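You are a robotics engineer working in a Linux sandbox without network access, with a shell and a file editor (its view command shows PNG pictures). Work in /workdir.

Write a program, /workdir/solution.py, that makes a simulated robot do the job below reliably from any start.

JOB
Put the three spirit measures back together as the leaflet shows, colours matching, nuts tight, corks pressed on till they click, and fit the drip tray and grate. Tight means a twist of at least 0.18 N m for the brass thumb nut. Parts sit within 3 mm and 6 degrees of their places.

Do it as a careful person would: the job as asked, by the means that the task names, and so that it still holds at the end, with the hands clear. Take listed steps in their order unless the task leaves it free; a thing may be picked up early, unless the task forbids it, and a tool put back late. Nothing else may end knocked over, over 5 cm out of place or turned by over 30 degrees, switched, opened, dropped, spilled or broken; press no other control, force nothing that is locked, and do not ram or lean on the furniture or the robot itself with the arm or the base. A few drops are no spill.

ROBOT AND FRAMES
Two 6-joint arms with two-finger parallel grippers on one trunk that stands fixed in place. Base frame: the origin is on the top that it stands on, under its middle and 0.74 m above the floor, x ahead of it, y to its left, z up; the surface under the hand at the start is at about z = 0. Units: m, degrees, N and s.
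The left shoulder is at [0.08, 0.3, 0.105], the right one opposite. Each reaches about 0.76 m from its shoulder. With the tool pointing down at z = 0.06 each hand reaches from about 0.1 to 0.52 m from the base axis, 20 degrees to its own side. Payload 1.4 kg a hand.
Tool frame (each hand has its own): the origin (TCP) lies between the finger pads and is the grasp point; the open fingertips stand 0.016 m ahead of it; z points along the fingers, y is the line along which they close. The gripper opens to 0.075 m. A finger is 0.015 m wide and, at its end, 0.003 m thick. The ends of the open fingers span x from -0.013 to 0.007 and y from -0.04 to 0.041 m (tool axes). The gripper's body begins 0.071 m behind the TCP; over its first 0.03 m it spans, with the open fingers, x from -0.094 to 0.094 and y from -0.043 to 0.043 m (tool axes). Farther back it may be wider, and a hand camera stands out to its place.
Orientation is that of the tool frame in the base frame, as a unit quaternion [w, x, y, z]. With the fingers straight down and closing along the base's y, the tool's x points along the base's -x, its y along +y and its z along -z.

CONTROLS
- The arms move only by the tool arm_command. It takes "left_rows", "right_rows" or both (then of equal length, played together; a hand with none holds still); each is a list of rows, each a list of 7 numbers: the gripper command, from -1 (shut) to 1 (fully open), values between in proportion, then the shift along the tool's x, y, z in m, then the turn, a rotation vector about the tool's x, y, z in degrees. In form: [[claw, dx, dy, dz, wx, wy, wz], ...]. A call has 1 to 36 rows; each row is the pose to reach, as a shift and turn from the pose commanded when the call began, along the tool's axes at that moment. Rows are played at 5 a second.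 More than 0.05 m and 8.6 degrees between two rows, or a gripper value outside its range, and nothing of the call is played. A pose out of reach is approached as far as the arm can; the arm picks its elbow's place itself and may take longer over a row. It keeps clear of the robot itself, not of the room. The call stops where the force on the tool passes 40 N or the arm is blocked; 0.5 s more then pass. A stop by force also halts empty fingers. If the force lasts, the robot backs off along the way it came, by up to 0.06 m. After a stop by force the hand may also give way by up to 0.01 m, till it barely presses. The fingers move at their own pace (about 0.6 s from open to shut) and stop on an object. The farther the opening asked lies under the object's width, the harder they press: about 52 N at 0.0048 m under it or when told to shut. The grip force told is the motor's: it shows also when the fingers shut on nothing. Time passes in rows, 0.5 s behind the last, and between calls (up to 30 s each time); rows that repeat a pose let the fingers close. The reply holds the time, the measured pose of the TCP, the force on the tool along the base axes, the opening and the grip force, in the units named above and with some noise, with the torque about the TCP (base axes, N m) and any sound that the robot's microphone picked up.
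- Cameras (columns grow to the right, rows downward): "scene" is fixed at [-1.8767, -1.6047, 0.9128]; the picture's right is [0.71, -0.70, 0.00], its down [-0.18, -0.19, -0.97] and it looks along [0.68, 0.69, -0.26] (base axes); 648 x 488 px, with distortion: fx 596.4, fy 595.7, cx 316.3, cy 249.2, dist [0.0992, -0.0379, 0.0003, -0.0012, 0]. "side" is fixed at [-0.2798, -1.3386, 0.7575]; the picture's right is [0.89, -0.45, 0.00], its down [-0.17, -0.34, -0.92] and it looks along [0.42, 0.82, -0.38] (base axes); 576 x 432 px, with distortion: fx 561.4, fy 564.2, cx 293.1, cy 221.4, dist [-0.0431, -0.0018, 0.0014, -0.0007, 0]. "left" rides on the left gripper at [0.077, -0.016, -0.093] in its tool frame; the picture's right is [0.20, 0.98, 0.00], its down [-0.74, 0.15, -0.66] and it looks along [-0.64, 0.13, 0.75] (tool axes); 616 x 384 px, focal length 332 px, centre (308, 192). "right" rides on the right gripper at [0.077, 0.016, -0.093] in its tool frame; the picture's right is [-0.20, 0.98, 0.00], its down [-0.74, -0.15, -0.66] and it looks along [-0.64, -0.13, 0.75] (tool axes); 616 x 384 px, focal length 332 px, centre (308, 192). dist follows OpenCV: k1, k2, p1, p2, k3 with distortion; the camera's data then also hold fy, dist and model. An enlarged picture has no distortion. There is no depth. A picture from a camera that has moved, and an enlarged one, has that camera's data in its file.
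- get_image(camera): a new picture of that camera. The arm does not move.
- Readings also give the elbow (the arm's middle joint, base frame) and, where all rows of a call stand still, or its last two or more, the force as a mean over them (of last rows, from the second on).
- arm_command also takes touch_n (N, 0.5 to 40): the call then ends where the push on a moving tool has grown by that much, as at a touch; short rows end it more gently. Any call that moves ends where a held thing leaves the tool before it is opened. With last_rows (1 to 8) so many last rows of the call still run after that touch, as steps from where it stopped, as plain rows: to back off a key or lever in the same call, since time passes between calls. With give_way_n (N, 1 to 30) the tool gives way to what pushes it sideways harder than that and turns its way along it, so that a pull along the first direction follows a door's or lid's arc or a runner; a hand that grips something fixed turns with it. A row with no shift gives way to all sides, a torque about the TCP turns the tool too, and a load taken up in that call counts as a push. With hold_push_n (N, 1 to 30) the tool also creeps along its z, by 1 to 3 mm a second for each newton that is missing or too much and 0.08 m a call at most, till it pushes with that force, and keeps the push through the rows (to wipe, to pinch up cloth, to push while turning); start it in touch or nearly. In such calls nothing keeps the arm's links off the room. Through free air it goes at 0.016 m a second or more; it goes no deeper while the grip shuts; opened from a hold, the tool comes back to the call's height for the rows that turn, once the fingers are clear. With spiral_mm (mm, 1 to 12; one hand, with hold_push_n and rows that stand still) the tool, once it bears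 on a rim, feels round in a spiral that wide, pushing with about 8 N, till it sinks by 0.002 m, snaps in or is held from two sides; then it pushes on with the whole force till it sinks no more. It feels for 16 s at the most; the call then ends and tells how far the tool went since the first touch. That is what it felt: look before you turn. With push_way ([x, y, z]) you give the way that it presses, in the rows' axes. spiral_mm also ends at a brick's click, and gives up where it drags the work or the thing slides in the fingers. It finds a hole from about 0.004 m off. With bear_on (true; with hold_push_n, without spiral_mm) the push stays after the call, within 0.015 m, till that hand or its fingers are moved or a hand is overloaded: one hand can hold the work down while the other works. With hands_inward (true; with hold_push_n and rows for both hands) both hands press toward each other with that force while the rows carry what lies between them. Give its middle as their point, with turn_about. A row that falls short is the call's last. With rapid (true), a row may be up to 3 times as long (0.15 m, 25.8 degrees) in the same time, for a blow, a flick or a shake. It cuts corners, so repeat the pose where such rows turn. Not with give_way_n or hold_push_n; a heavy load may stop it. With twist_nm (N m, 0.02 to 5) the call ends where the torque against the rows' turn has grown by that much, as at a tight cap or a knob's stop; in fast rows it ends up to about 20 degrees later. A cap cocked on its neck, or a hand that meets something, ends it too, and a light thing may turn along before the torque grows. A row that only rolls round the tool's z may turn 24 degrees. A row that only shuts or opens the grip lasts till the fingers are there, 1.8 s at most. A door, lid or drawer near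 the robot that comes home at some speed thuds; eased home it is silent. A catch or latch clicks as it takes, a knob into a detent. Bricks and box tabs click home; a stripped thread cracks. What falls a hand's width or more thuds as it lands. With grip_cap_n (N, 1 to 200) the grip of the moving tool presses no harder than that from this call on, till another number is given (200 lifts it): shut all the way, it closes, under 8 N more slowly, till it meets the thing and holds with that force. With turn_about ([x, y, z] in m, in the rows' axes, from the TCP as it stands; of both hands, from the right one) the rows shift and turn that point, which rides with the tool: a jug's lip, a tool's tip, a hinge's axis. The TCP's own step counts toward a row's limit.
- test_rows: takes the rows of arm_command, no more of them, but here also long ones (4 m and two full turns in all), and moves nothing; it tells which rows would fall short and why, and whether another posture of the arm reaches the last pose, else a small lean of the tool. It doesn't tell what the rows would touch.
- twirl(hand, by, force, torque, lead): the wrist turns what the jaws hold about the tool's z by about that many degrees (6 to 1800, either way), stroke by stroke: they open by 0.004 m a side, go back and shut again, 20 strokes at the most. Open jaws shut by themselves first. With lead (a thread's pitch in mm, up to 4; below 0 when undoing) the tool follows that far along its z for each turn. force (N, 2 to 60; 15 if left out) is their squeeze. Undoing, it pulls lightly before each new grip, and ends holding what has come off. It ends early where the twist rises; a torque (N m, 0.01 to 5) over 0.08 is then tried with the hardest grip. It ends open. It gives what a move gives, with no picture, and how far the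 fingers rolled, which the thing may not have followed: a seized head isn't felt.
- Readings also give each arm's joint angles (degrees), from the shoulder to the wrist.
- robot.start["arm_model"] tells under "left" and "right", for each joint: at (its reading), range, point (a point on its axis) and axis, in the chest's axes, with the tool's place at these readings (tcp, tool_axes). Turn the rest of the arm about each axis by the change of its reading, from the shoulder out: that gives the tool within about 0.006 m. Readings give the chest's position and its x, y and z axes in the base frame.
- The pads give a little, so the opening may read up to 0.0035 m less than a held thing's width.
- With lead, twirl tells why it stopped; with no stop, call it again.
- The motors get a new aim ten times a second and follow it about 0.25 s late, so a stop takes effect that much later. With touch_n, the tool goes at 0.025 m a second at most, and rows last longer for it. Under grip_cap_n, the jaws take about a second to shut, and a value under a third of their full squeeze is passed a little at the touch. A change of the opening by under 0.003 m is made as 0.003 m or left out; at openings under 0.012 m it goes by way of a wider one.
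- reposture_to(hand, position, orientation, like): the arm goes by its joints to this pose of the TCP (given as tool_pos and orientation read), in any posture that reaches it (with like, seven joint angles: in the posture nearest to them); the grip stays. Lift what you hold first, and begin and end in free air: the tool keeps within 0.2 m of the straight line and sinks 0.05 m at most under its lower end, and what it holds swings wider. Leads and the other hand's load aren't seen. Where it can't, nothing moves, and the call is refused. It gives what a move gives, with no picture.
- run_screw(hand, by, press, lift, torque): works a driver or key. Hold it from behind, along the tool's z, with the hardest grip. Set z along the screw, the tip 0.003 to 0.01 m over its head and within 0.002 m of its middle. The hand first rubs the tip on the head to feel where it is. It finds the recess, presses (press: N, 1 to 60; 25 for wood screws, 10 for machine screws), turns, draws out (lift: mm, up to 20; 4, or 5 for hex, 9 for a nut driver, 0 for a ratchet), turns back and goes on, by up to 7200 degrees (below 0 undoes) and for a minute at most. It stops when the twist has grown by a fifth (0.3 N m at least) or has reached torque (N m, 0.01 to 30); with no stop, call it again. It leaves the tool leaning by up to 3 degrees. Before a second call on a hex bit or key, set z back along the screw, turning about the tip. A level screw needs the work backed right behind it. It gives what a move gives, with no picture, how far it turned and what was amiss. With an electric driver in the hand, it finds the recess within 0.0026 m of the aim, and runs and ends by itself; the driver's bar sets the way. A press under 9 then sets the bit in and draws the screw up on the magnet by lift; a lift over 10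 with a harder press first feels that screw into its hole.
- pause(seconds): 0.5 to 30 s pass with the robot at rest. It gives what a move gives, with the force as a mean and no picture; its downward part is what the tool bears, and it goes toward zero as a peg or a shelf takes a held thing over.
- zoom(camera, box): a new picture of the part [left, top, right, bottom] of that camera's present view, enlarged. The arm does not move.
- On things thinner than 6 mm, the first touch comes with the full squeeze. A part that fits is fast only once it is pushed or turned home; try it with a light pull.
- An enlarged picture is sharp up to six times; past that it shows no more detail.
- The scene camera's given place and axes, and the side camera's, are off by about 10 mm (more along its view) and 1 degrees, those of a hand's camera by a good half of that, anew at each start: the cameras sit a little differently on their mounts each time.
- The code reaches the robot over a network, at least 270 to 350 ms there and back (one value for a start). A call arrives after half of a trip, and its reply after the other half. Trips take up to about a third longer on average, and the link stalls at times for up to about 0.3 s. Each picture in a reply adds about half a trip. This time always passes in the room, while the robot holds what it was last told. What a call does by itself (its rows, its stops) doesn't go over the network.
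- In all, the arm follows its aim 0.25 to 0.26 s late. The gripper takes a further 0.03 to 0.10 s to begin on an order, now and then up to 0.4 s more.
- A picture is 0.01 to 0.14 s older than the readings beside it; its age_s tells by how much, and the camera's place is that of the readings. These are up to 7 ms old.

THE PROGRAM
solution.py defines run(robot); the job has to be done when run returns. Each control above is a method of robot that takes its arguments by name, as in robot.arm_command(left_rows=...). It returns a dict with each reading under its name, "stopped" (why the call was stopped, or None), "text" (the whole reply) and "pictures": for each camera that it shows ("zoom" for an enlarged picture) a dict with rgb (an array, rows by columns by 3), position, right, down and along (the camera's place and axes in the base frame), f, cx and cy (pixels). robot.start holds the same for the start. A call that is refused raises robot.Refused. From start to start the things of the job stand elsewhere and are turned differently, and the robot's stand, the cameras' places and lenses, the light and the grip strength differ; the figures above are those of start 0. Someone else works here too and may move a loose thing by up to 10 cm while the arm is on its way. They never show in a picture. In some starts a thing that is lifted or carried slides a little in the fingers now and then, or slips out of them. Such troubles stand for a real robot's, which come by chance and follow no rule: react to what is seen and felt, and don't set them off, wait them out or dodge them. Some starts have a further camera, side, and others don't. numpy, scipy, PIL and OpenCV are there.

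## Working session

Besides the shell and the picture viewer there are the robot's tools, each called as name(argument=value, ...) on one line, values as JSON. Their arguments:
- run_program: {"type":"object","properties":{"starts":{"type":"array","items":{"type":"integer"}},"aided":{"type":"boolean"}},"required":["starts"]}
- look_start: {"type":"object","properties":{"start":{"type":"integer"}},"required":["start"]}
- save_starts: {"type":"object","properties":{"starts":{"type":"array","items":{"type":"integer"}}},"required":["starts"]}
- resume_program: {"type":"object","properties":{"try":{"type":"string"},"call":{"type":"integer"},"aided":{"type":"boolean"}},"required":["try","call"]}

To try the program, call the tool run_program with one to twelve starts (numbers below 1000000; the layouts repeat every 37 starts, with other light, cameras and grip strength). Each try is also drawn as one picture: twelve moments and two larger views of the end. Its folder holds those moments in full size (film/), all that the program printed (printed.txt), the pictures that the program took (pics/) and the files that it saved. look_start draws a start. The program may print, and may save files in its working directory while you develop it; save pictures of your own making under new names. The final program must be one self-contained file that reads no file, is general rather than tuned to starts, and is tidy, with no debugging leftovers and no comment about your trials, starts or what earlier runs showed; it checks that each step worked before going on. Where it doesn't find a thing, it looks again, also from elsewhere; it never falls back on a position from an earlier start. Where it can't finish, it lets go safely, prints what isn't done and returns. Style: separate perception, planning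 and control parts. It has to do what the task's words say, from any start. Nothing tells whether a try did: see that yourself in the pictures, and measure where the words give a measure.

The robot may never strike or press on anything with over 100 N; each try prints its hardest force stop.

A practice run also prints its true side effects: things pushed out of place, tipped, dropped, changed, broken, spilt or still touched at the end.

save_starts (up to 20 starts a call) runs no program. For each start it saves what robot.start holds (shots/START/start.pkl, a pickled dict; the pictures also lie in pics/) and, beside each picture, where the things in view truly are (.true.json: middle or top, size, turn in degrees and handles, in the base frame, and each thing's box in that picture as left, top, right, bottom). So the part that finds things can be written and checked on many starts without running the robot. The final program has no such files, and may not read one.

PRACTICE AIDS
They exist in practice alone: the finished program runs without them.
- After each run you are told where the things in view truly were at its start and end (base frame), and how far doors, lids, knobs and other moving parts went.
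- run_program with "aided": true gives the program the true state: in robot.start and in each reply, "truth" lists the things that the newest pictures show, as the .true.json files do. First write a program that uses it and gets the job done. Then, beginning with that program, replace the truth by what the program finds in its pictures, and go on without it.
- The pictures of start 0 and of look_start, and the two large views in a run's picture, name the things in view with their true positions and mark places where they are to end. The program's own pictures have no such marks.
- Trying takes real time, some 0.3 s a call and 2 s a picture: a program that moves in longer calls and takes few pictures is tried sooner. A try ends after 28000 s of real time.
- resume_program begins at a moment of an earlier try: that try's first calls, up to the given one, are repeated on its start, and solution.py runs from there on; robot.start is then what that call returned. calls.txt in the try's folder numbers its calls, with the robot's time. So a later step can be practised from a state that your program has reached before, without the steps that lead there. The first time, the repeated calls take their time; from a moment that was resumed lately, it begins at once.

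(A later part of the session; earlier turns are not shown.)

```bash
cd /workdir; cat src/find.py src/scene.py
```

```text
# ---------------------------------------------------------------- perception: finding things on the table
# A tint is log(red / green) and log(blue / green); pictures carry it as the difference from the table's.

GREY = np.array([0.17, 0.11])
HUES = {'red': (-19, 15), 'orange': (-49, -19), 'tan': (-67, -49), 'yellow': (-105, -67),
        'green': (-165, -125), 'blue': (105, 155)}
BAND_TINTS = {'red': unit([1.1, 0.0]), 'green': unit([-0.56, -0.42]), 'yellow': unit([0.37, -0.97])}
OPAQUE = [RING, FLOAT, NUT, CORK, *HEADS.values()]
RESTING = np.array([0.01, 0.01, 0.004, 0.015, 0.015, 0.25])      # how far a part may lie from where it was spotted


def tint_of(rgb):
    tone = np.log(cv2.GaussianBlur(np.asarray(rgb, np.float32), (0, 0), 1.0) + 5)
    return tone[..., 0:3:2] - tone[..., 1:2]


def table_tint(rgb):
    """The commonest greenish tint of a picture."""
    tints, middle = tint_of(rgb).reshape(-1, 2), np.array([-0.14, -0.12], np.float32)
    for radius in (0.12, 0.09, 0.06):
        middle = np.median(tints[np.linalg.norm(tints - middle, axis=1) < radius], axis=0)
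    return middle


def bare_mask(picture):
    return (np.linalg.norm(picture.tint, axis=2) < 0.085) & (picture.blocked == 0)


def has_colour(tints, colour):
    red, blue = np.moveaxis(tints - GREY, -1, 0)
    hue, (low, high) = np.degrees(np.arctan2(blue, red)), HUES[colour]
    return (hue > low) & (hue <= high) & (np.hypot(red, blue) > (0.33 if colour == 'green' else 0.2))


def disc(radius):
    return cv2.getStructuringElement(cv2.MORPH_ELLIPSE, (2 * radius + 1, 2 * radius + 1))


class Part:
    """A part as it was seen; the larger 'trust', the better the sighting; 'sure' after a close look."""

    def __init__(self, kind, pose, trust=1.0):
        self.kind, self.pose, self.trust, self.sure = kind, pose, trust, False

    @property
    def middle(self):
        return self.pose @ self.kind.middle

    @property
    def upright(self):
        return abs(self.pose.R[2, 2]) > 0.7

    def at_rest(self):
        """The same part in the nearest way of resting on a level top."""
        rest = max(self.kind.rests, key=lambda rest: -abs(rest.R[2, 2] - self.pose.R[2, 2]))
        if self.kind.round:
            yaw = 0.0 if self.upright else heading_of(self.pose.R[:, 2])
        else:
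            yaw = heading_of(self.pose.R[:, 0])
        R = about(2, yaw) @ rest.R
        return Part(self.kind, Pose(self.middle - R @ self.kind.middle, R), self.trust)


def relatives(kind):
    """The kinds that this one may be mistaken for from afar."""
    if kind in TUBES.values():
        return list(TUBES.values())
    return [other for other in OPAQUE + [TRAY, GRATE] if other.colour == kind.colour]


def within_reach(point):
    return 0.06 < min(np.linalg.norm((point - base)[:2]) for base in ARM_BASE.values()) < 0.72


def turned_about(pose, pivot, degrees):
    return [pose.nudged(np.r_[0, 0, 0, 0, 0, np.radians(turn)], pivot) for turn in degrees]


def resting(rest, point, yaw=0.0):
    return Pose((point[0], point[1], 0), about(2, yaw)) @ rest


def resting_at(picture, pixel, kind, rest, yaw=0.0):
    """The pose of a part on the table whose middle shows at that pixel."""
    return resting(rest, picture.on_level(pixel, (rest @ kind.middle)[2]), yaw)


def ways_to_rest(kind, step=np.pi / 6):
    """Each rest with the yaws that look different."""
    lying = [(rest, np.arange(0, 2 * np.pi, step) if abs(rest.R[2, 2]) < 0.5 else [0.0]) for rest in kind.rests]
    return [(rest, yaw) for rest, yaws in lying for yaw in yaws]


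def tints_at(picture, points):
    """The tints at those of the points that show."""
    pixels = picture.project(points)
    return picture.sample(picture.tint, pixels[None])[0][picture.shows(pixels)]


def band_share(picture, kind, pose):
    """From 0 to 1: how clearly the near side of a tube shows bands of its colour in their places."""
    around = heading_of(pose.inv() @ picture.camera.p) + np.linspace(-1.0, 1.0, 11)
    ring = np.c_[np.cos(around), np.sin(around), 0 * around] * kind.half_size[0]
    shares = []
    for z in (np.mean(BAND), kind.height - np.mean(BAND)):
        band, below, above = (tints_at(picture, pose @ (ring + (z + dz) * UP)) for dz in (0, -0.008, 0.008))
        if min(len(band), len(below), len(above)) > 2:
            contrast = np.median(band, axis=0) - np.median(np.vstack([below, above]), axis=0)
            shares.append(np.clip((3 * contrast @ BAND_TINTS[kind.colour] - 2 * np.linalg.norm(contrast)) / 0.06, 0, 1))
    return np.mean(shares) if shares else 0.0


def colour_share(picture, kind, pose):
    """From 0 to 1: how much of an opaque part shows its colour."""
    tints = tints_at(picture, pose @ (kind.middle + (kind.hull - kind.middle) * (0.8, 0.8, 0.5)))
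    return min(1.0, has_colour(tints, kind.colour).mean() / 0.6) if len(tints) else 0.0


def outline_mask(picture, kind, pose, grow=0.0):
    """The pixels that a part covers, when it is grown on all sides."""
    pixels = picture.project(pose @ (kind.hull + grow * unit(kind.hull - kind.middle) + grow * np.sign(kind.hull) * (not kind.round)))
    mask = np.zeros_like(picture.blocked)
    cv2.fillConvexPoly(mask, cv2.convexHull(pixels.clip(-2e4, 2e4).round().astype(np.int32)), 1)
    return (mask > 0) & (picture.blocked == 0)


def lies_free(picture, kind, pose):
    """From 0 to 1: whether there is table round the part, and whether that shows through it if it is a tube."""
    inside, off_table = outline_mask(picture, kind, pose), np.linalg.norm(picture.tint, axis=2)
    rim = outline_mask(picture, kind, pose, 0.012) & ~outline_mask(picture, kind, pose, 0.004)
    if not inside.any() or not rim.any():
        return 0.0
    clear = np.mean(off_table[inside] < 0.1)
    return np.clip(min(np.mean(off_table[rim] < 0.085) - 0.5, clear - 0.2 if kind in TUBES.values() else 0.7 - clear) / 0.3, 0, 1)


def likeness(picture, kind, fit):
    """From 0 to 1: how well the fitted part agrees with the picture in edges and in colour."""
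    if fit.count < 12 or kind.colour is None:
        return fit.support * (fit.count >= 12)
    return fit.support * (0.5 + 0.5 * (band_share if kind in TUBES.values() else colour_share)(picture, kind, fit.pose))


def fit_part(picture, kind, pose, reach, spread=RESTING, turns=(0,)):
    middle = pose @ kind.middle
    fit = fit_shape([picture], kind.shape, pose, spread, middle, reach, turned_about(pose, middle, turns), blur=0.0012)
    return Part(kind, fit.pose, likeness(picture, kind, fit))


def identify(picture, part):
    """The kind and pose that explain a close picture of a spotted part best."""
    def attempts(kind, rest):
        if not kind.round:
            return [fit_part(picture, kind, part.pose, 0.025, turns=range(-6, 7, 2))]
        lying = abs(rest.R[2, 2]) < 0.5
        return [fit_part(picture, kind, resting(rest, part.middle, yaw), 0.02 + kind.height / 4, turns=range(-40, 41, 10) if lying else (0,))
                for yaw in np.arange(4 if lying else 1) * np.pi / 2]

    options = [option for kind in relatives(part.kind) for option in attempts(kind, kind.rests[kind is CORK])]
    if max(option.trust for option in options) < 0.72:
        options += [option for kind in relatives(part.kind) for rest in kind.rests if rest is not kind.rests[kind is CORK]
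                    for option in attempts(kind, rest)]
    return max(options, key=lambda option: option.trust).at_rest()


def opaque_parts(picture):
    """The coloured parts that lie free in the picture, told apart by hue and outline."""
    bare, found = bare_mask(picture), []
    for colour in HUES:
        mask = cv2.morphologyEx(has_colour(picture.tint, colour).astype(np.uint8), cv2.MORPH_OPEN, disc(1))
        for contour in cv2.findContours(mask, cv2.RETR_EXTERNAL, cv2.CHAIN_APPROX_NONE)[0]:
            outline = cv2.convexHull(contour)[:, 0].astype(np.float32)
            moments = cv2.moments(outline)
            if moments['m00'] < 40:
                continue
            pixel = np.array([moments['m10'], moments['m01']]) / moments['m00']
            outward = unit(contour[:, 0] - pixel)
            around = contour[:, 0] + 5 * outward
            if picture.ray(pixel)[2] > -0.3 or picture.shows(around).mean() < 0.8:
                continue
            if picture.sample(bare.astype(np.uint8), around[None]).mean() < 0.4:
                continue
            options = []
            for kind in (kind for kind in OPAQUE if kind.colour == colour):
                for rest, yaw in ways_to_rest(kind):
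                    pose = resting_at(picture, pixel, kind, rest, yaw)
                    model = cv2.convexHull(picture.project(pose @ kind.hull).astype(np.float32))
                    shared = cv2.intersectConvexConvex(outline, model)[0]
                    overlap = shared / (moments['m00'] + cv2.contourArea(model) - shared)
                    usual = rest is kind.rests[kind is CORK]
                    options.append(Part(kind, pose, overlap - 0.08 * (not usual)))
            found.append(max(options, key=lambda part: part.trust))
    return [part for part in found if part.trust > 0.62 and within_reach(part.middle)]


def tube_parts(picture):
    """The tubes in the picture: fine lines on the table that fit a tube's outline and bands."""
    detail = np.linalg.norm(cv2.GaussianBlur(picture.tone, (0, 0), 0.6) - cv2.GaussianBlur(picture.tone, (0, 0), 2.5), axis=2)
    solid = ((np.linalg.norm(picture.tint, axis=2) > 0.1) | (picture.blocked > 0)).astype(np.uint8)
    free = cv2.dilate(cv2.morphologyEx(solid, cv2.MORPH_OPEN, disc(4)), disc(5)) == 0
    if not free.any():
        return []
    size = 0.012 * picture.f / picture.camera.p[2]
    lines = cv2.GaussianBlur(np.minimum(detail - np.median(detail[free]), 0.04) * free, (0, 0), size)
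    v, u = np.nonzero((lines == cv2.dilate(lines, disc(int(size)))) & (lines > 0.004))
    found = []
    for pixel in np.c_[u, v][np.argsort(-lines[v, u])][:8]:
        if picture.ray(pixel)[2] < -0.4 and within_reach(picture.on_level(pixel, 0.03)):
            options = [fit_part(picture, kind, resting_at(picture, pixel, kind, Pose()), 0.025) for kind in TUBES.values()]
            found.append(max(options, key=lambda part: part.trust))
            found[-1].trust *= lies_free(picture, found[-1].kind, found[-1].pose)
    return [part for part in found if part.trust > 0.2]


class Ground:
    """The table from above, put together from pictures: where it was seen bare, and where only covered."""

    def __init__(self, pictures, frame, low, high, step):
        self.frame, self.low, self.step = frame, np.array(low), step
        x, y = np.meshgrid(np.arange(low[0], high[0], step), np.arange(low[1], high[1], step), indexing='ij')
        self.points = frame @ np.stack([x, y, 0 * x], axis=-1)
        self.bare, self.grey, self.seen = np.zeros((3,) + x.shape, bool)
        for picture in pictures:
            pixels = picture.project(self.points)
            shown, tint = picture.shows(pixels), picture.sample(picture.tint, pixels)
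            self.seen |= shown
            self.bare |= shown & (np.linalg.norm(tint, axis=2) < 0.085)
            self.grey |= shown & (np.linalg.norm(tint - GREY, axis=2) < 0.14)
        self.grey &= ~self.bare

    def cells(self, points):
        index = np.round(((self.frame.inv() @ points)[..., :2] - self.low) / self.step).astype(int)
        return tuple(np.moveaxis(np.clip(index, 0, np.subtract(self.bare.shape, 1)), -1, 0))

    def near(self, point, radius):
        return np.linalg.norm(self.points[..., :2] - point[:2], axis=2) < radius

    def slabs(self, half_size, count):
        """The likeliest poses of a grey rectangle that has bare table round it, the best first."""
        margin = int((np.hypot(*half_size) + 0.03) / self.step)
        x, y = np.mgrid[-margin:margin + 1, -margin:margin + 1] * self.step
        grey, bare = self.grey.astype(np.float32), self.bare.astype(np.float32)
        yaws, scores = np.radians(np.arange(0, 180, 4)), []
        for yaw in yaws:
            out = np.maximum(np.abs(x * np.cos(yaw) + y * np.sin(yaw)) - half_size[0],
                             np.abs(y * np.cos(yaw) - x * np.sin(yaw)) - half_size[1])
            inside, rim = ((mask / mask.sum()).astype(np.float32) for mask in (out < -0.006, (out > 0.004) & (out < 0.022)))
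            scores.append(np.minimum(cv2.filter2D(grey - bare, -1, inside), cv2.filter2D(bare - grey, -1, rim) + 0.15))
        best, poses = np.max(scores, axis=0), []
        for base in ARM_BASE.values():
            best[self.near(base, 0.09)] = -1
        while len(poses) < count and best.max() > 0.3:
            cell = np.unravel_index(best.argmax(), best.shape)
            poses.append(Pose(self.points[cell], about(2, yaws[np.argmax([score[cell] for score in scores])])))
            best[self.near(self.points[cell], 0.1)] = -1
        return poses


def clearest(pictures, points, count):
    """The pictures that show the points best."""
    def merit(picture):
        return picture.shows(picture.project(points)).mean() - 0.5 * np.linalg.norm(picture.camera.p - points.mean(0))
    return sorted(pictures, key=merit, reverse=True)[:count]


def ground_of(pictures):
    return Ground(pictures, Pose(), (-0.3, -0.85), (0.85, 0.85), 0.005)


def find_station(pictures):
    """How well the station fits one hand's pictures, and its pose in them."""
    middle, half = np.add(PLATE_LOW, PLATE_HIGH) / 2 * (1, 1, 0), np.subtract(PLATE_HIGH, PLATE_LOW)[:2] / 2
    shape, found = base_shape(), [(0.0, None)]
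    for slab in ground_of(pictures).slabs(half, 2):
        for pose in turned_about(slab @ Pose(-middle), slab.p, (0, 180)):
            for picture in clearest(pictures, pose @ shape.rows[::20, :3], 2):
                fit = fit_shape([picture], shape, pose, [0.03, 0.03, 0.02, 0.06, 0.06, 0.3], reach=0.04, blur=0.006,
                                starts=turned_about(pose, slab.p, range(-20, 21, 4)))
                found.append((fit.support * min(1, fit.count / 400), fit.pose))
    return max(found, key=lambda pair: pair[0])


def long_parts(pictures):
    """The tray and the grate, as far as the pictures show them."""
    found = []
    for slab in ground_of(pictures).slabs((0.025, 0.108), 4):
        for picture in clearest(pictures, slab @ (TRAY.cells * (1.3, 1.1, 1)), 2):
            part = max((fit_part(picture, kind, slab, 0.02, turns=range(-8, 9, 2)) for kind in (TRAY, GRATE)),
                       key=lambda part: part.trust)
            shown = picture.shows(picture.project(part.pose @ part.kind.cells)).mean()
            part.trust *= shown * lies_free(picture, part.kind, part.pose)
            found.append(part)
    return [part for part in found if part.trust > 0.45]


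class Room:
    """What stands on and behind the table besides the job's things, as a field of distances.

    Whatever hides the table is taken to rise steeply from its front edge; behind the table stands the wall."""

    STEP, STEEPNESS, LOW_THING = 0.01, 3.3, 0.03

    def __init__(self, pictures, station, parts):
        self.ground = ground = Ground(pictures, station, (-0.9, -1.1), (0.7, 1.2), self.STEP)
        covers = [part.pose @ part.kind.cells for part in parts]
        covers.append(station @ np.mgrid[-0.1:0.09:0.02, -0.14:0.15:0.02, 0:1].reshape(3, -1).T)
        known = np.zeros_like(ground.bare)
        known[ground.cells(np.vstack(covers))] = True
        clear = ndimage.binary_opening(ground.bare, disc(1)) | ndimage.binary_dilation(known, disc(3))
        for point in (np.zeros(3), *ARM_BASE.values()):
            clear |= ground.near(point, 0.13)
        row = np.arange(len(clear))[:, None]
        last_clear = np.maximum.accumulate(np.where(clear, row, -1), axis=0)
        height = np.where(last_clear < 0, 0, (row - last_clear) * self.STEP * self.STEEPNESS)
        self.height = np.maximum(ndimage.grey_opening(height, size=(1, 6)), height.clip(None, self.LOW_THING))
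        back = last_clear[-1]
        self.height[int(np.median(back[back > np.percentile(back, 90) - 8])):] = 1
        free = (np.arange(70) + 0.5) * self.STEP > self.height[..., None]
        self.field = ((ndimage.distance_transform_edt(free) - 0.7) * self.STEP).astype(np.float32)

    def distance(self, points):
        cells = (self.ground.frame.inv() @ points - (*self.ground.low, self.STEP / 2)) / self.STEP
        return ndimage.map_coordinates(self.field, cells.T, order=1, mode='nearest')


# ---------------------------------------------------------------- perception: what is where

def goal_of(kind, colour=None):
    """Where a part belongs, in the station's frame."""
    if not kind.round:
        return Pose((TRAY_X, 0, PLATE_HIGH[2] + TRAY_FLOOR * (kind is GRATE)))
    stack = [RING, TUBES[colour], HEADS[colour], NUT, CORK]
    feet = BEAM_HIGH[2] + np.cumsum([0, RING.height, TUBES[colour].height - SPIGOT, HEADS[colour].height, NUT.height])
    return Pose((0, ROD_Y[colour], SEAT_TOP if kind is FLOAT else feet[stack.index(kind)]))


class Scene:
    """The station with what is fitted to it, the loose parts and the room."""

    def __init__(self):
        self.calibration = Calibration()
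        self.fitted = []                # kind, colour of its rod
        self.loose = []
        self.room = None

    @property
    def station(self):
        return self.calibration.station

    def station_shape(self):
        shape = base_shape()
        for kind, colour in self.fitted:
            shape.include(kind.shape, goal_of(kind, colour).p, weight=0.35)
        return shape

    def locate_station(self, pictures, pivot=None):
        """Fits the station to pictures from one posture, learns from that and corrects their cameras."""
        calibration, hand, reading = self.calibration, pictures[0].hand, pictures[0].reading
        pivot = self.station @ (0, 0, 0.1) if pivot is None else pivot
        spread, shape = calibration.spread(hand, reading, pivot), self.station_shape()
        doubt = np.sqrt(np.diag(spread))
        turns = (0, -3, 3, -6, 6) if doubt[5] > 0.025 else (0,)
        fit = fit_shape(pictures, shape, self.station, spread, pivot, min(0.08, 3 * doubt[:3].max() + 0.002),
                        turned_about(self.station, pivot, turns), np.clip(doubt[:3].max(), 0.0015, 0.006))
        found = fit.support > 0.5 and fit.count > 40
        note('station', hand, 'doubt', doubt[:3] * 1000, 'shift', fit.pose.offset_from(self.station, pivot) * np.repeat((1000, 57.3), 3), round(fit.support, 2), fit.count)
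        if found:
            calibration.learn(hand, reading, fit)
            self.correct(pictures)
        return found

    def correct(self, pictures):
        for picture in pictures:
            picture.camera = self.calibration.camera(picture.hand, picture.reading)

    def on_station(self, point):
        local = (self.station.inv() @ point)[:2]
        return (local > PLATE_LOW[:2]).all() and (local < PLATE_HIGH[:2]).all()

    def without_station(self, picture):
        """A copy of the picture in which the station and the trunk count as hidden."""
        picture = copy.copy(picture)
        picture.blocked = picture.blocked.copy()
        picture.block(self.station @ corners_of(PLATE_LOW, PLATE_HIGH))
        picture.block(self.station @ corners_of(BEAM_LOW, BEAM_HIGH))
        for colour, y in ROD_Y.items():
            picture.block(self.station @ corners_of((-0.005, y - 0.005, 0.07), (0.005, y + 0.005, ROD_TOP[colour])))
        for kind, colour in self.fitted:
            picture.block(self.station @ goal_of(kind, colour) @ kind.hull)
        picture.block(corners_of((-0.035, -0.035, 0), (0.035, 0.035, 0.1)))
        return picture

    def take_in(self, pictures):
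        """Brings the list of loose parts up to date with wide pictures."""
        pictures = [self.without_station(picture) for picture in pictures]
        sightings = []
        for picture in pictures:
            self.loose = [part for part in self.loose if not is_gone(picture, part)]
            for part in opaque_parts(picture) + tube_parts(picture):
                part.trust *= min(1.0, 0.4 / np.linalg.norm(part.middle - picture.camera.p))
                sightings.append(part)
        for hand in {picture.hand for picture in pictures}:
            sightings += long_parts([picture for picture in pictures if picture.hand == hand])
        kept = []
        for part in sorted(sightings, key=lambda part: -part.trust):
            if not self.on_station(part.middle) and not any(overlap(part, other) for other in kept):
                kept.append(part.at_rest())
        for part in self.loose:
            again = [other for other in kept if overlap(part, other)]
            if part.sure and again and again[0].kind in relatives(part.kind) and part.kind.round:
                part.pose = part.pose.shifted((again[0].middle - part.middle) * (1, 1, 0))
                kept[kept.index(again[0])] = part
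            elif not again:
                kept.append(part)
        self.loose = kept

    def obstacles(self, other_hand, its_posture, without=None, bare_rod=None):
        """All that is in an arm's way, but for one loose part or for what is on one rod."""
        obstacles, station = Obstacles(self.room), self.station
        centres, radii = arm_balls(other_hand, its_posture[None], hand_balls(other_hand, FULL_OPENING)[::4])
        obstacles.balls = np.vstack([obstacles.balls, np.c_[centres[0], radii + 0.02]])
        obstacles.add_post(*ARM_BASE[other_hand][:2], 0.05, 0.15)
        if self.room is None:
            return obstacles
        obstacles.add_box(station, np.subtract(PLATE_LOW, (0, 0, 0.01)), (*PLATE_HIGH[:2], RIB_TOP))
        obstacles.add_box(station, (*BEAM_LOW[:2], 0), BEAM_HIGH)
        for colour, y in ROD_Y.items():
            obstacles.add_box(station, (-0.052, y - 0.004, 0.046), (0, y + 0.004, 0.066))
            obstacles.add_post(*(station @ (0, y, 0))[:2], 0.004 * (colour != bare_rod), ROD_TOP[colour])
            obstacles.add_post(*(station @ (0, y, 0))[:2], SEAT_RADIUS * (colour != bare_rod), SEAT_TOP)
        fitted = [Part(kind, station @ goal_of(kind, colour)) for kind, colour in self.fitted
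                  if bare_rod is None or colour != bare_rod]
        for part in fitted + [part for part in self.loose if part is not without]:
            kind = part.kind
            if kind.round and part.upright:
                obstacles.add_post(*part.middle[:2], kind.half_size[0], part.middle[2] + kind.height / 2)
            else:
                obstacles.add_box(part.pose, (*-kind.half_size, 0), (*kind.half_size, kind.height))
        return obstacles


def overlap(one, other):
    """Whether two sightings claim the same place."""
    a, b = ((part.pose @ part.kind.cells)[:, :2] for part in (one, other))
    if one.kind.round and other.kind.round:
        return np.linalg.norm((one.middle - other.middle)[:2]) < 0.03
    return np.linalg.norm(a[:, None] - b, axis=2).min() < 0.008


def is_gone(picture, part):
    """Whether the picture shows bare table where an opaque part was."""
    shown = picture.shows(picture.project(part.pose @ part.kind.hull)).mean()
    if part.kind in TUBES.values() or shown < (1 if part.kind.round else 0.5):
        return False
    return bare_mask(picture)[outline_mask(picture, part.kind, part.pose, 0.004)].mean() > 0.95
```

```bash
cd /workdir; cat src/plan.py src/arm.py
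```

```text
# ---------------------------------------------------------------- planning: grasps and views

FINGER_ROOM, STAND_OFF, LIFT = 0.016, 0.055, 0.05
MOST_STRAIN, RELAY_COST = 12, 2.5


def backed(tool, distance):
    return tool @ Pose((0, 0, -distance))


def strain(hand, stages, obstacles, opening):
    """For arrays of tool poses, one array for each stage of a move: how cramped the move is (inf if impossible)."""
    postures = [inverse(hand, stage.p, stage.R) for stage in stages]
    room = np.min([np.fmin(joint_room(q), np.degrees(q[..., 2]) + 72) for q in postures], axis=0)
    level = np.abs(stages[0].R[..., 2, 1]) < 0.1
    gap, balls = np.where((room > 0) & level, 1.0, 0.0), hand_balls(hand, opening)
    for q in postures:
        live = gap > 0
        if live.any():
            gap[live] = np.minimum(gap[live], obstacles.clearance(hand, q[live], balls, 0.02))
    return np.where(gap > 0, (0.008 / gap.clip(1e-4)) ** 2 + (7 / room.clip(0.1)) ** 2, np.inf)


def tools_for(kind, pose, grasps):
    """The tool poses for all of a part's symmetries (rows) and the grasps (columns)."""
    return (pose @ kind.symmetries)[:, None] @ grasps


def table_strain(hand, kind, pose, grasps, obstacles):
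    """For taking a part from the table or setting it down there."""
    tools = tools_for(kind, pose, grasps)
    cost = strain(hand, [tools, backed(tools, STAND_OFF), tools.raised(LIFT)], obstacles, kind.width + FINGER_ROOM)
    lowest = np.minimum(*((tools @ Pose(corner)).p[..., 2] for corner in FINGER_TIP)) - (pose @ kind.hull)[:, 2].min()
    return np.where(lowest > 0.0005, cost, np.inf)


def way_in(hand, kind, colour, station):
    """The poses through which a part is brought to its place. A ring goes over its rod aslant."""
    goal = station @ goal_of(kind, colour)
    if not kind.round:
        over = 0.011 if kind is TRAY else 0.0195
        return [goal @ Pose(offset) for offset in ((-0.016, 0, 0.07), (-0.016, 0, over), (0, 0, over), (0, 0, 0))]
    top = ROD_TOP[colour] - goal.p[2]
    if kind is RING:
        aslant = turn_by(0.42 * unit(np.cross(goal.p - ARM_BASE[hand], UP)))
        return [Pose(goal.p + (top + 0.02) * UP, aslant @ goal.R), goal.raised(top - 0.05), goal.raised(0.005)]
    return [goal.raised(top + 0.014), goal.raised(max(0.0, top - 0.06) if kind is FLOAT else 0.0)]


def fitting_strain(hand, kind, colour, grasps, station, obstacles):
    """For bringing a part to its place and leaving it there."""
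    stages = [tools_for(kind, pose, grasps) for pose in way_in(hand, kind, colour, station)[::-1]]
    return strain(hand, stages + [backed(stages[0], 0.04)], obstacles, kind.width + (0.01 if kind.round else 0.006))


def lean_of(grasps):
    return np.arctan2(-grasps.R[..., 2, 0], -grasps.R[..., 2, 2])


def dislike(kind):
    """For each grasp, how far its lean is from the one that serves that kind best."""
    best = np.radians({RING: -25, CORK: 75, TRAY: 0, GRATE: 0}.get(kind, 25))
    return 0.6 * (1 - np.exp(-(wrap(lean_of(kind.grasps) - best) / 0.4) ** 2))


class Move:
    """One pick: the hand, the tool in the part's frame, and where the part is set down if not in its place."""

    def __init__(self, cost, hand, grasp, relay=None):
        self.cost, self.hand, self.grasp, self.relay = cost, hand, grasp, relay


def best_move(hand, kind, taking, leaving, relay=None, extra=0.0):
    total = sum(np.where(cost < MOST_STRAIN, cost, np.inf).min(0) for cost in (taking, leaving)) + dislike(kind)
    grasp = total.argmin()
    return Move(total[grasp] + extra, hand, kind.symmetries[taking[:, grasp].argmin()] @ kind.grasps[grasp], relay)


def free_spots(scene, kind, obstacles, count=8):
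    """Places between the arms where there is bare table with room round it."""
    points = np.mgrid[0.12:0.52:0.02, -0.34:0.35:0.02, 0.02:0.03].reshape(3, -1).T
    ground = scene.room.ground
    room = obstacles.distance(points * (1, 1, 0.3)).clip(None, 0.08) - kind.half_size.min()
    merit = room - 0.12 * np.linalg.norm((points[:, :2] - (0.3, 0)) * (0.6, 1), axis=1)
    merit[(room < 0.02) | ~ndimage.binary_closing(ground.bare, disc(3))[ground.cells(points)]] = -np.inf
    spots = []
    while len(spots) < count and np.isfinite(merit.max()):
        spots.append(points[merit.argmax()])
        merit[np.linalg.norm(points - spots[-1], axis=1) < 0.06] = -np.inf
    return spots


def plan_move(scene, part, colour, obstacles_for):
    """The best next pick toward fitting a part: straight to its place, or to where it can be taken anew."""
    kind, grasps = part.kind, part.kind.grasps
    table = {hand: obstacles_for(hand, without=part) for hand in HANDS}
    lying = part.pose if scene.on_station(part.middle) else part.pose.raised(-(part.pose @ kind.hull)[:, 2].min())
    taking = {hand: table_strain(hand, kind, lying, grasps, table[hand]) for hand in HANDS}
    fitting = {hand: fitting_strain(hand, kind, colour, grasps, scene.station, obstacles_for(hand, part, colour))
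               for hand in HANDS}
    moves = [best_move(hand, kind, taking[hand], fitting[hand]) for hand in HANDS]
    able = [hand for hand in HANDS if taking[hand].min() < MOST_STRAIN]
    if able and min(move.cost for move in moves) > RELAY_COST + 1:
        ways = ways_to_rest(kind) if kind.round else [(Pose(), yaw) for yaw in np.arange(6) * np.pi / 6]
        ways = [(rest, yaw) for rest, yaw in ways if kind is CORK or not part.upright or rest is kind.rests[0]
                or part.pose.R[2, 2] < 0]
        for spot, (rest, yaw) in itertools.product(free_spots(scene, kind, table[able[0]]), ways):
            pose = resting(rest, spot, yaw)
            if table[able[0]].distance(pose @ kind.hull + 0.005 * UP).min() < 0.012:
                continue
            there = {hand: table_strain(hand, kind, pose, grasps, table[hand]) for hand in HANDS}
            onward = min(best_move(hand, kind, there[hand], fitting[hand]).cost for hand in HANDS)
            onward = min(onward, 30 + 10 * np.linalg.norm(spot - scene.station.p))
            moves += [best_move(hand, kind, taking[hand], there[hand], pose, onward + RELAY_COST) for hand in able]
    best = min(moves, key=lambda move: move.cost)
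    return best if np.isfinite(best.cost) else None


def view_posture(hand, point, start, obstacles, balls, distance=0.27, elevation=60, azimuth=None, seed=0):
    """A posture from which the camera has the point in free view, just clear of the fingertips, and its cost."""
    random, count, mount = np.random.default_rng(seed), 2500, nominal_mount(hand)
    around = random.uniform(-np.pi, np.pi, count) if azimuth is None else azimuth + random.normal(size=count) * 0.25
    up = np.radians(elevation + 12 * random.normal(size=count)).clip(0.3, 1.5)
    scale = np.exp(0.15 * random.normal(size=count))
    eyes = point + (distance * scale)[:, None] * np.c_[np.cos(around) * np.cos(up), np.sin(around) * np.cos(up), np.sin(up)]
    R = (about(2, around) @ about(1, -np.pi / 2 - up) @ about(2, random.uniform(-np.pi, np.pi, count))
         @ turn_between(unit([0, -0.18, 1]), UP) @ mount.R.T)
    q = inverse(hand, eyes - R @ mount.p, R)
    cost = ((up - np.radians(elevation)) / 0.3) ** 2 + (np.log(scale) / 0.2) ** 2 + 2 * travel(start, q)
    if azimuth is not None:
        cost += (wrap(around - azimuth) / 0.3) ** 2
    order = np.argsort(np.where((joint_room(q) > 5) & (q[:, 2] > -1.1), cost, np.inf))[:200]
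    order = order[(joint_room(q[order]) > 5) & (obstacles.clearance(hand, q[order], balls) > 0.035)]
    if not len(order):
        return None, np.inf
    rays = point + unit(eyes[order] - point)[:, None] * np.arange(0.06, distance - 0.03, 0.015)[:, None]
    cost = cost[order] + 6 * (1 - obstacles.distance(rays).min(1) / 0.025).clip(0, 1.5)
    return q[order[cost.argmin()]], cost.min()


# ---------------------------------------------------------------- control: one arm

class Trouble(Exception):
    """A step that did not go as it should."""


ROW_TIME, ROW_SHIFT, ROW_TURN = 0.2, 0.044, np.radians(7.8)


def dead_band(hand, q):
    """How far friction holds each joint behind its command."""
    return np.radians([0.22, 0.3, 0.2, 0.25, 0.27, 0.22] + np.abs(gravity_torques(hand, q)) * [0, 0.05, 0.05, 0.12, 0, 0])


def rows_along(hand, corners, pace=1.0):
    """Postures, one for each row, along a joint path; they start and end gently."""
    fine = np.vstack([np.linspace(a, b, 25)[:-1] for a, b in zip(corners, corners[1:])] + [corners[-1]])
    places, axes = arm_frames(hand, fine)
    turns = np.linalg.norm(turn_of(axes[-1][1:] @ axes[-1][:-1].swapaxes(1, 2)), axis=1)
    shifts = np.linalg.norm(np.diff(places[-1], axis=0), axis=1)
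    joints = np.abs(np.diff(fine, axis=0)).max(1)
    done = np.r_[0, np.cumsum(np.max([shifts / ROW_SHIFT, turns / ROW_TURN, joints / 0.2], axis=0) / pace + 1e-9)]
    count = int(done[-1] + 1.4) + 1
    steps = np.minimum(1, np.minimum(0.55 * np.arange(1, count + 1), 0.4 * np.arange(count, 0, -1)))
    return np.array([np.interp(np.cumsum(steps) / steps.sum() * done[-1], done, column) for column in fine.T]).T


class Arm:
    """An arm with its gripper and camera. Poses and postures are true ones, unless they are called readings."""

    def __init__(self, robot, hand, calibration):
        self.robot, self.hand, self.calibration = robot, hand, calibration
        self.opening, self.held = FULL_OPENING, None      # the held part's pose is in the tool frame
        self.reply = robot.start
        self.commanded = self.read_pose()
        self.lens = robot.start['pictures'][hand]
        self.table_tint = table_tint(self.lens['rgb'])

    def read_pose(self):
        w, x, y, z = self.reply[self.hand + '_orientation']
        return Pose(self.reply[self.hand + '_tool_pos'], Rotation.from_quat([x, y, z, w]).as_matrix())

    @property
    def reading(self):
        """The joint readings, refined by the tool's place, which is read more finely."""
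        yaw, shoulder, _, elbow, pitch, swing, roll = np.radians(self.reply[self.hand + '_joint angles'])
        side = side_of(self.hand)
        q = np.array([side * yaw, shoulder, elbow - np.pi / 2, pitch, side * (np.pi / 2 - swing), side * roll])
        return q + np.linalg.pinv(jacobian(self.hand, q)[:3], 0.05) @ (self.read_pose().p - forward(self.hand, q).p)

    @property
    def posture(self):
        return self.reading + self.calibration.stray(self.hand, self.reading)

    @property
    def pose(self):
        return forward(self.hand, self.posture)

    @property
    def gap(self):
        return self.reply[self.hand + '_finger_gap']

    @property
    def balls(self):
        load = self.held and np.insert(self.held.pose @ self.held.kind.cells, 3, self.held.kind.cell_radius, axis=1)
        return hand_balls(self.hand, max(self.gap, self.opening), load)

    def reading_for(self, posture):
        return np.clip(posture - self.calibration.stray(self.hand, posture), JOINT_LOW, JOINT_HIGH)

    def posture_for(self, pose):
        posture = inverse(self.hand, pose.p, pose.R)
        if joint_room(posture) < -1:
            raise Trouble('the pose is out of reach')
        return posture

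    def call(self, name, **arguments):
        before = self.reading
        self.reply = getattr(self.robot, name)(**arguments)
        self.calibration.moved(self.hand, travel(before, self.reading))
        return self.reply

    def fix_command(self):
        """Makes the commanded pose a known one. Only for free air."""
        self.commanded = self.read_pose()
        self.call('reposture_to', hand=self.hand, position=self.reply[self.hand + '_tool_pos'],
                  orientation=self.reply[self.hand + '_orientation'], like=self.reply[self.hand + '_joint angles'])

    def play(self, poses, openings=None, **options):
        """Commands the poses, given as readings, row by row. Returns why it was stopped, or None."""
        openings = np.broadcast_to(self.opening if openings is None else openings, len(poses))
        for first in range(0, len(poses), 36):
            batch = [self.commanded.inv() @ pose for pose in poses[first:first + 36]]
            rows = [[2 * opening / FULL_OPENING - 1, *pose.p, *np.degrees(turn_of(pose.R))]
                    for pose, opening in zip(batch, openings[first:])]
            reply = self.call('arm_command', **{self.hand + '_rows': np.array(rows).tolist()}, **options)
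            self.commanded, self.opening = poses[first + len(batch) - 1], openings[first + len(batch) - 1]
            why = reply['stopped'] or ('out of reach' if 'out of reach' in reply['text'] else None)
            if why:
                self.commanded = self.read_pose()
                return why
        return None

    def follow(self, corners, pace=1.0):
        start = inverse(self.hand, self.commanded.p, self.commanded.R)
        start = start if joint_room(start) > -1 else self.reading
        corners = np.array([start] + [self.reading_for(q) for q in corners[1:]])
        why = self.play([forward(self.hand, q) for q in rows_along(self.hand, corners, pace)])
        if why:
            raise Trouble(f'the {self.hand} arm was held up: {why}')

    def go(self, posture, obstacles, opening=None):
        if opening is not None and abs(opening - self.opening) > 0.002:
            self.set_opening(opening)
        path = plan_path(self.hand, self.posture, posture, obstacles, self.balls)
        if path is None:
            raise Trouble(f'the {self.hand} arm has no free way')
        self.follow(path)

    def trace(self, poses, **options):
        """Passes through the poses, one a row, with each joint commanded ahead by its friction."""
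        postures = np.array([self.reading] + [self.reading_for(self.posture_for(pose)) for pose in poses])
        ahead = np.nan_to_num(inverse(self.hand, self.commanded.p, self.commanded.R) - postures[0])
        lead, commands = ahead, []
        for before, q in zip(postures, postures[1:]):
            band = dead_band(self.hand, q)
            lead = np.clip(lead + 4 * (q - before), -band, band)
            commands.append(forward(self.hand, np.clip(q + lead, JOINT_LOW, JOINT_HIGH)))
        return self.play(commands, **options)

    def slide(self, goal, speed=0.06, **options):
        start = self.pose
        way = goal.offset_from(start, start.p)
        count = int(max(np.linalg.norm(way[:3]) / (speed * ROW_TIME), np.linalg.norm(way[3:]) / 0.08)) + 1
        shares = np.arange(1, count + 1) / count
        return self.trace([start.toward(goal, share) for share in np.r_[shares[:-1], 1 - 0.25 / count, 1]], **options)

    def lower(self, goal):
        self.slide(goal, 0.02)

    def settle(self, goal, tolerance=0.0007, tries=5):
        """Nudges the command until the tool rests at the goal; height counts half."""
        for _ in range(tries):
            miss = goal.offset_from(self.pose, self.pose.p)
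            if np.linalg.norm(miss * (1, 1, 0.5, 0.03, 0.03, 0.03)) < tolerance:
                break
            self.play([self.commanded.nudged(0.85 * miss, self.commanded.p)])

    def set_opening(self, opening, **options):
        self.opening = float(np.clip(opening, 0, FULL_OPENING))
        self.play([self.commanded], **options)

    def picture(self, point=None, span=0.06):
        """A new picture; with a point, an enlarged one that shows 'span' metres from top to bottom around it."""
        if point is None:
            data = self.robot.get_image(camera=self.hand)['pictures'][self.hand]
        else:
            lens = self.lens
            size = np.array(lens['rgb'].shape[1::-1])
            local = self.calibration.camera(self.hand, self.reading).inv() @ point
            half = size / 2 * np.clip(span * lens['f'] / local[2] / size[1], 1 / 6, 1)
            middle = np.clip((lens['cx'], lens['cy']) + lens['f'] * local[:2] / local[2], half, size - half)
            box = np.r_[middle - half, middle + half].round().astype(int).tolist()
            data = self.robot.zoom(camera=self.hand, box=box)['pictures']['zoom']
        return self.framed(data)

    def framed(self, data):
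        """The picture with its camera's true pose, and with the hand marked as hiding what lies behind it."""
        picture = Picture(data, self.calibration.mounts[self.hand])
        picture.hand, picture.reading, picture.tint = self.hand, self.reading, tint_of(picture.rgb) - self.table_tint
        for hull in FINGER_HULLS:
            for side in (1, -1):
                picture.block((hull + (0, self.gap / 2, 0)) * (1, side, 1), 0.0005)
        picture.block(PALM_HULL)
        picture.camera = self.calibration.camera(self.hand, self.reading)
        return picture
```

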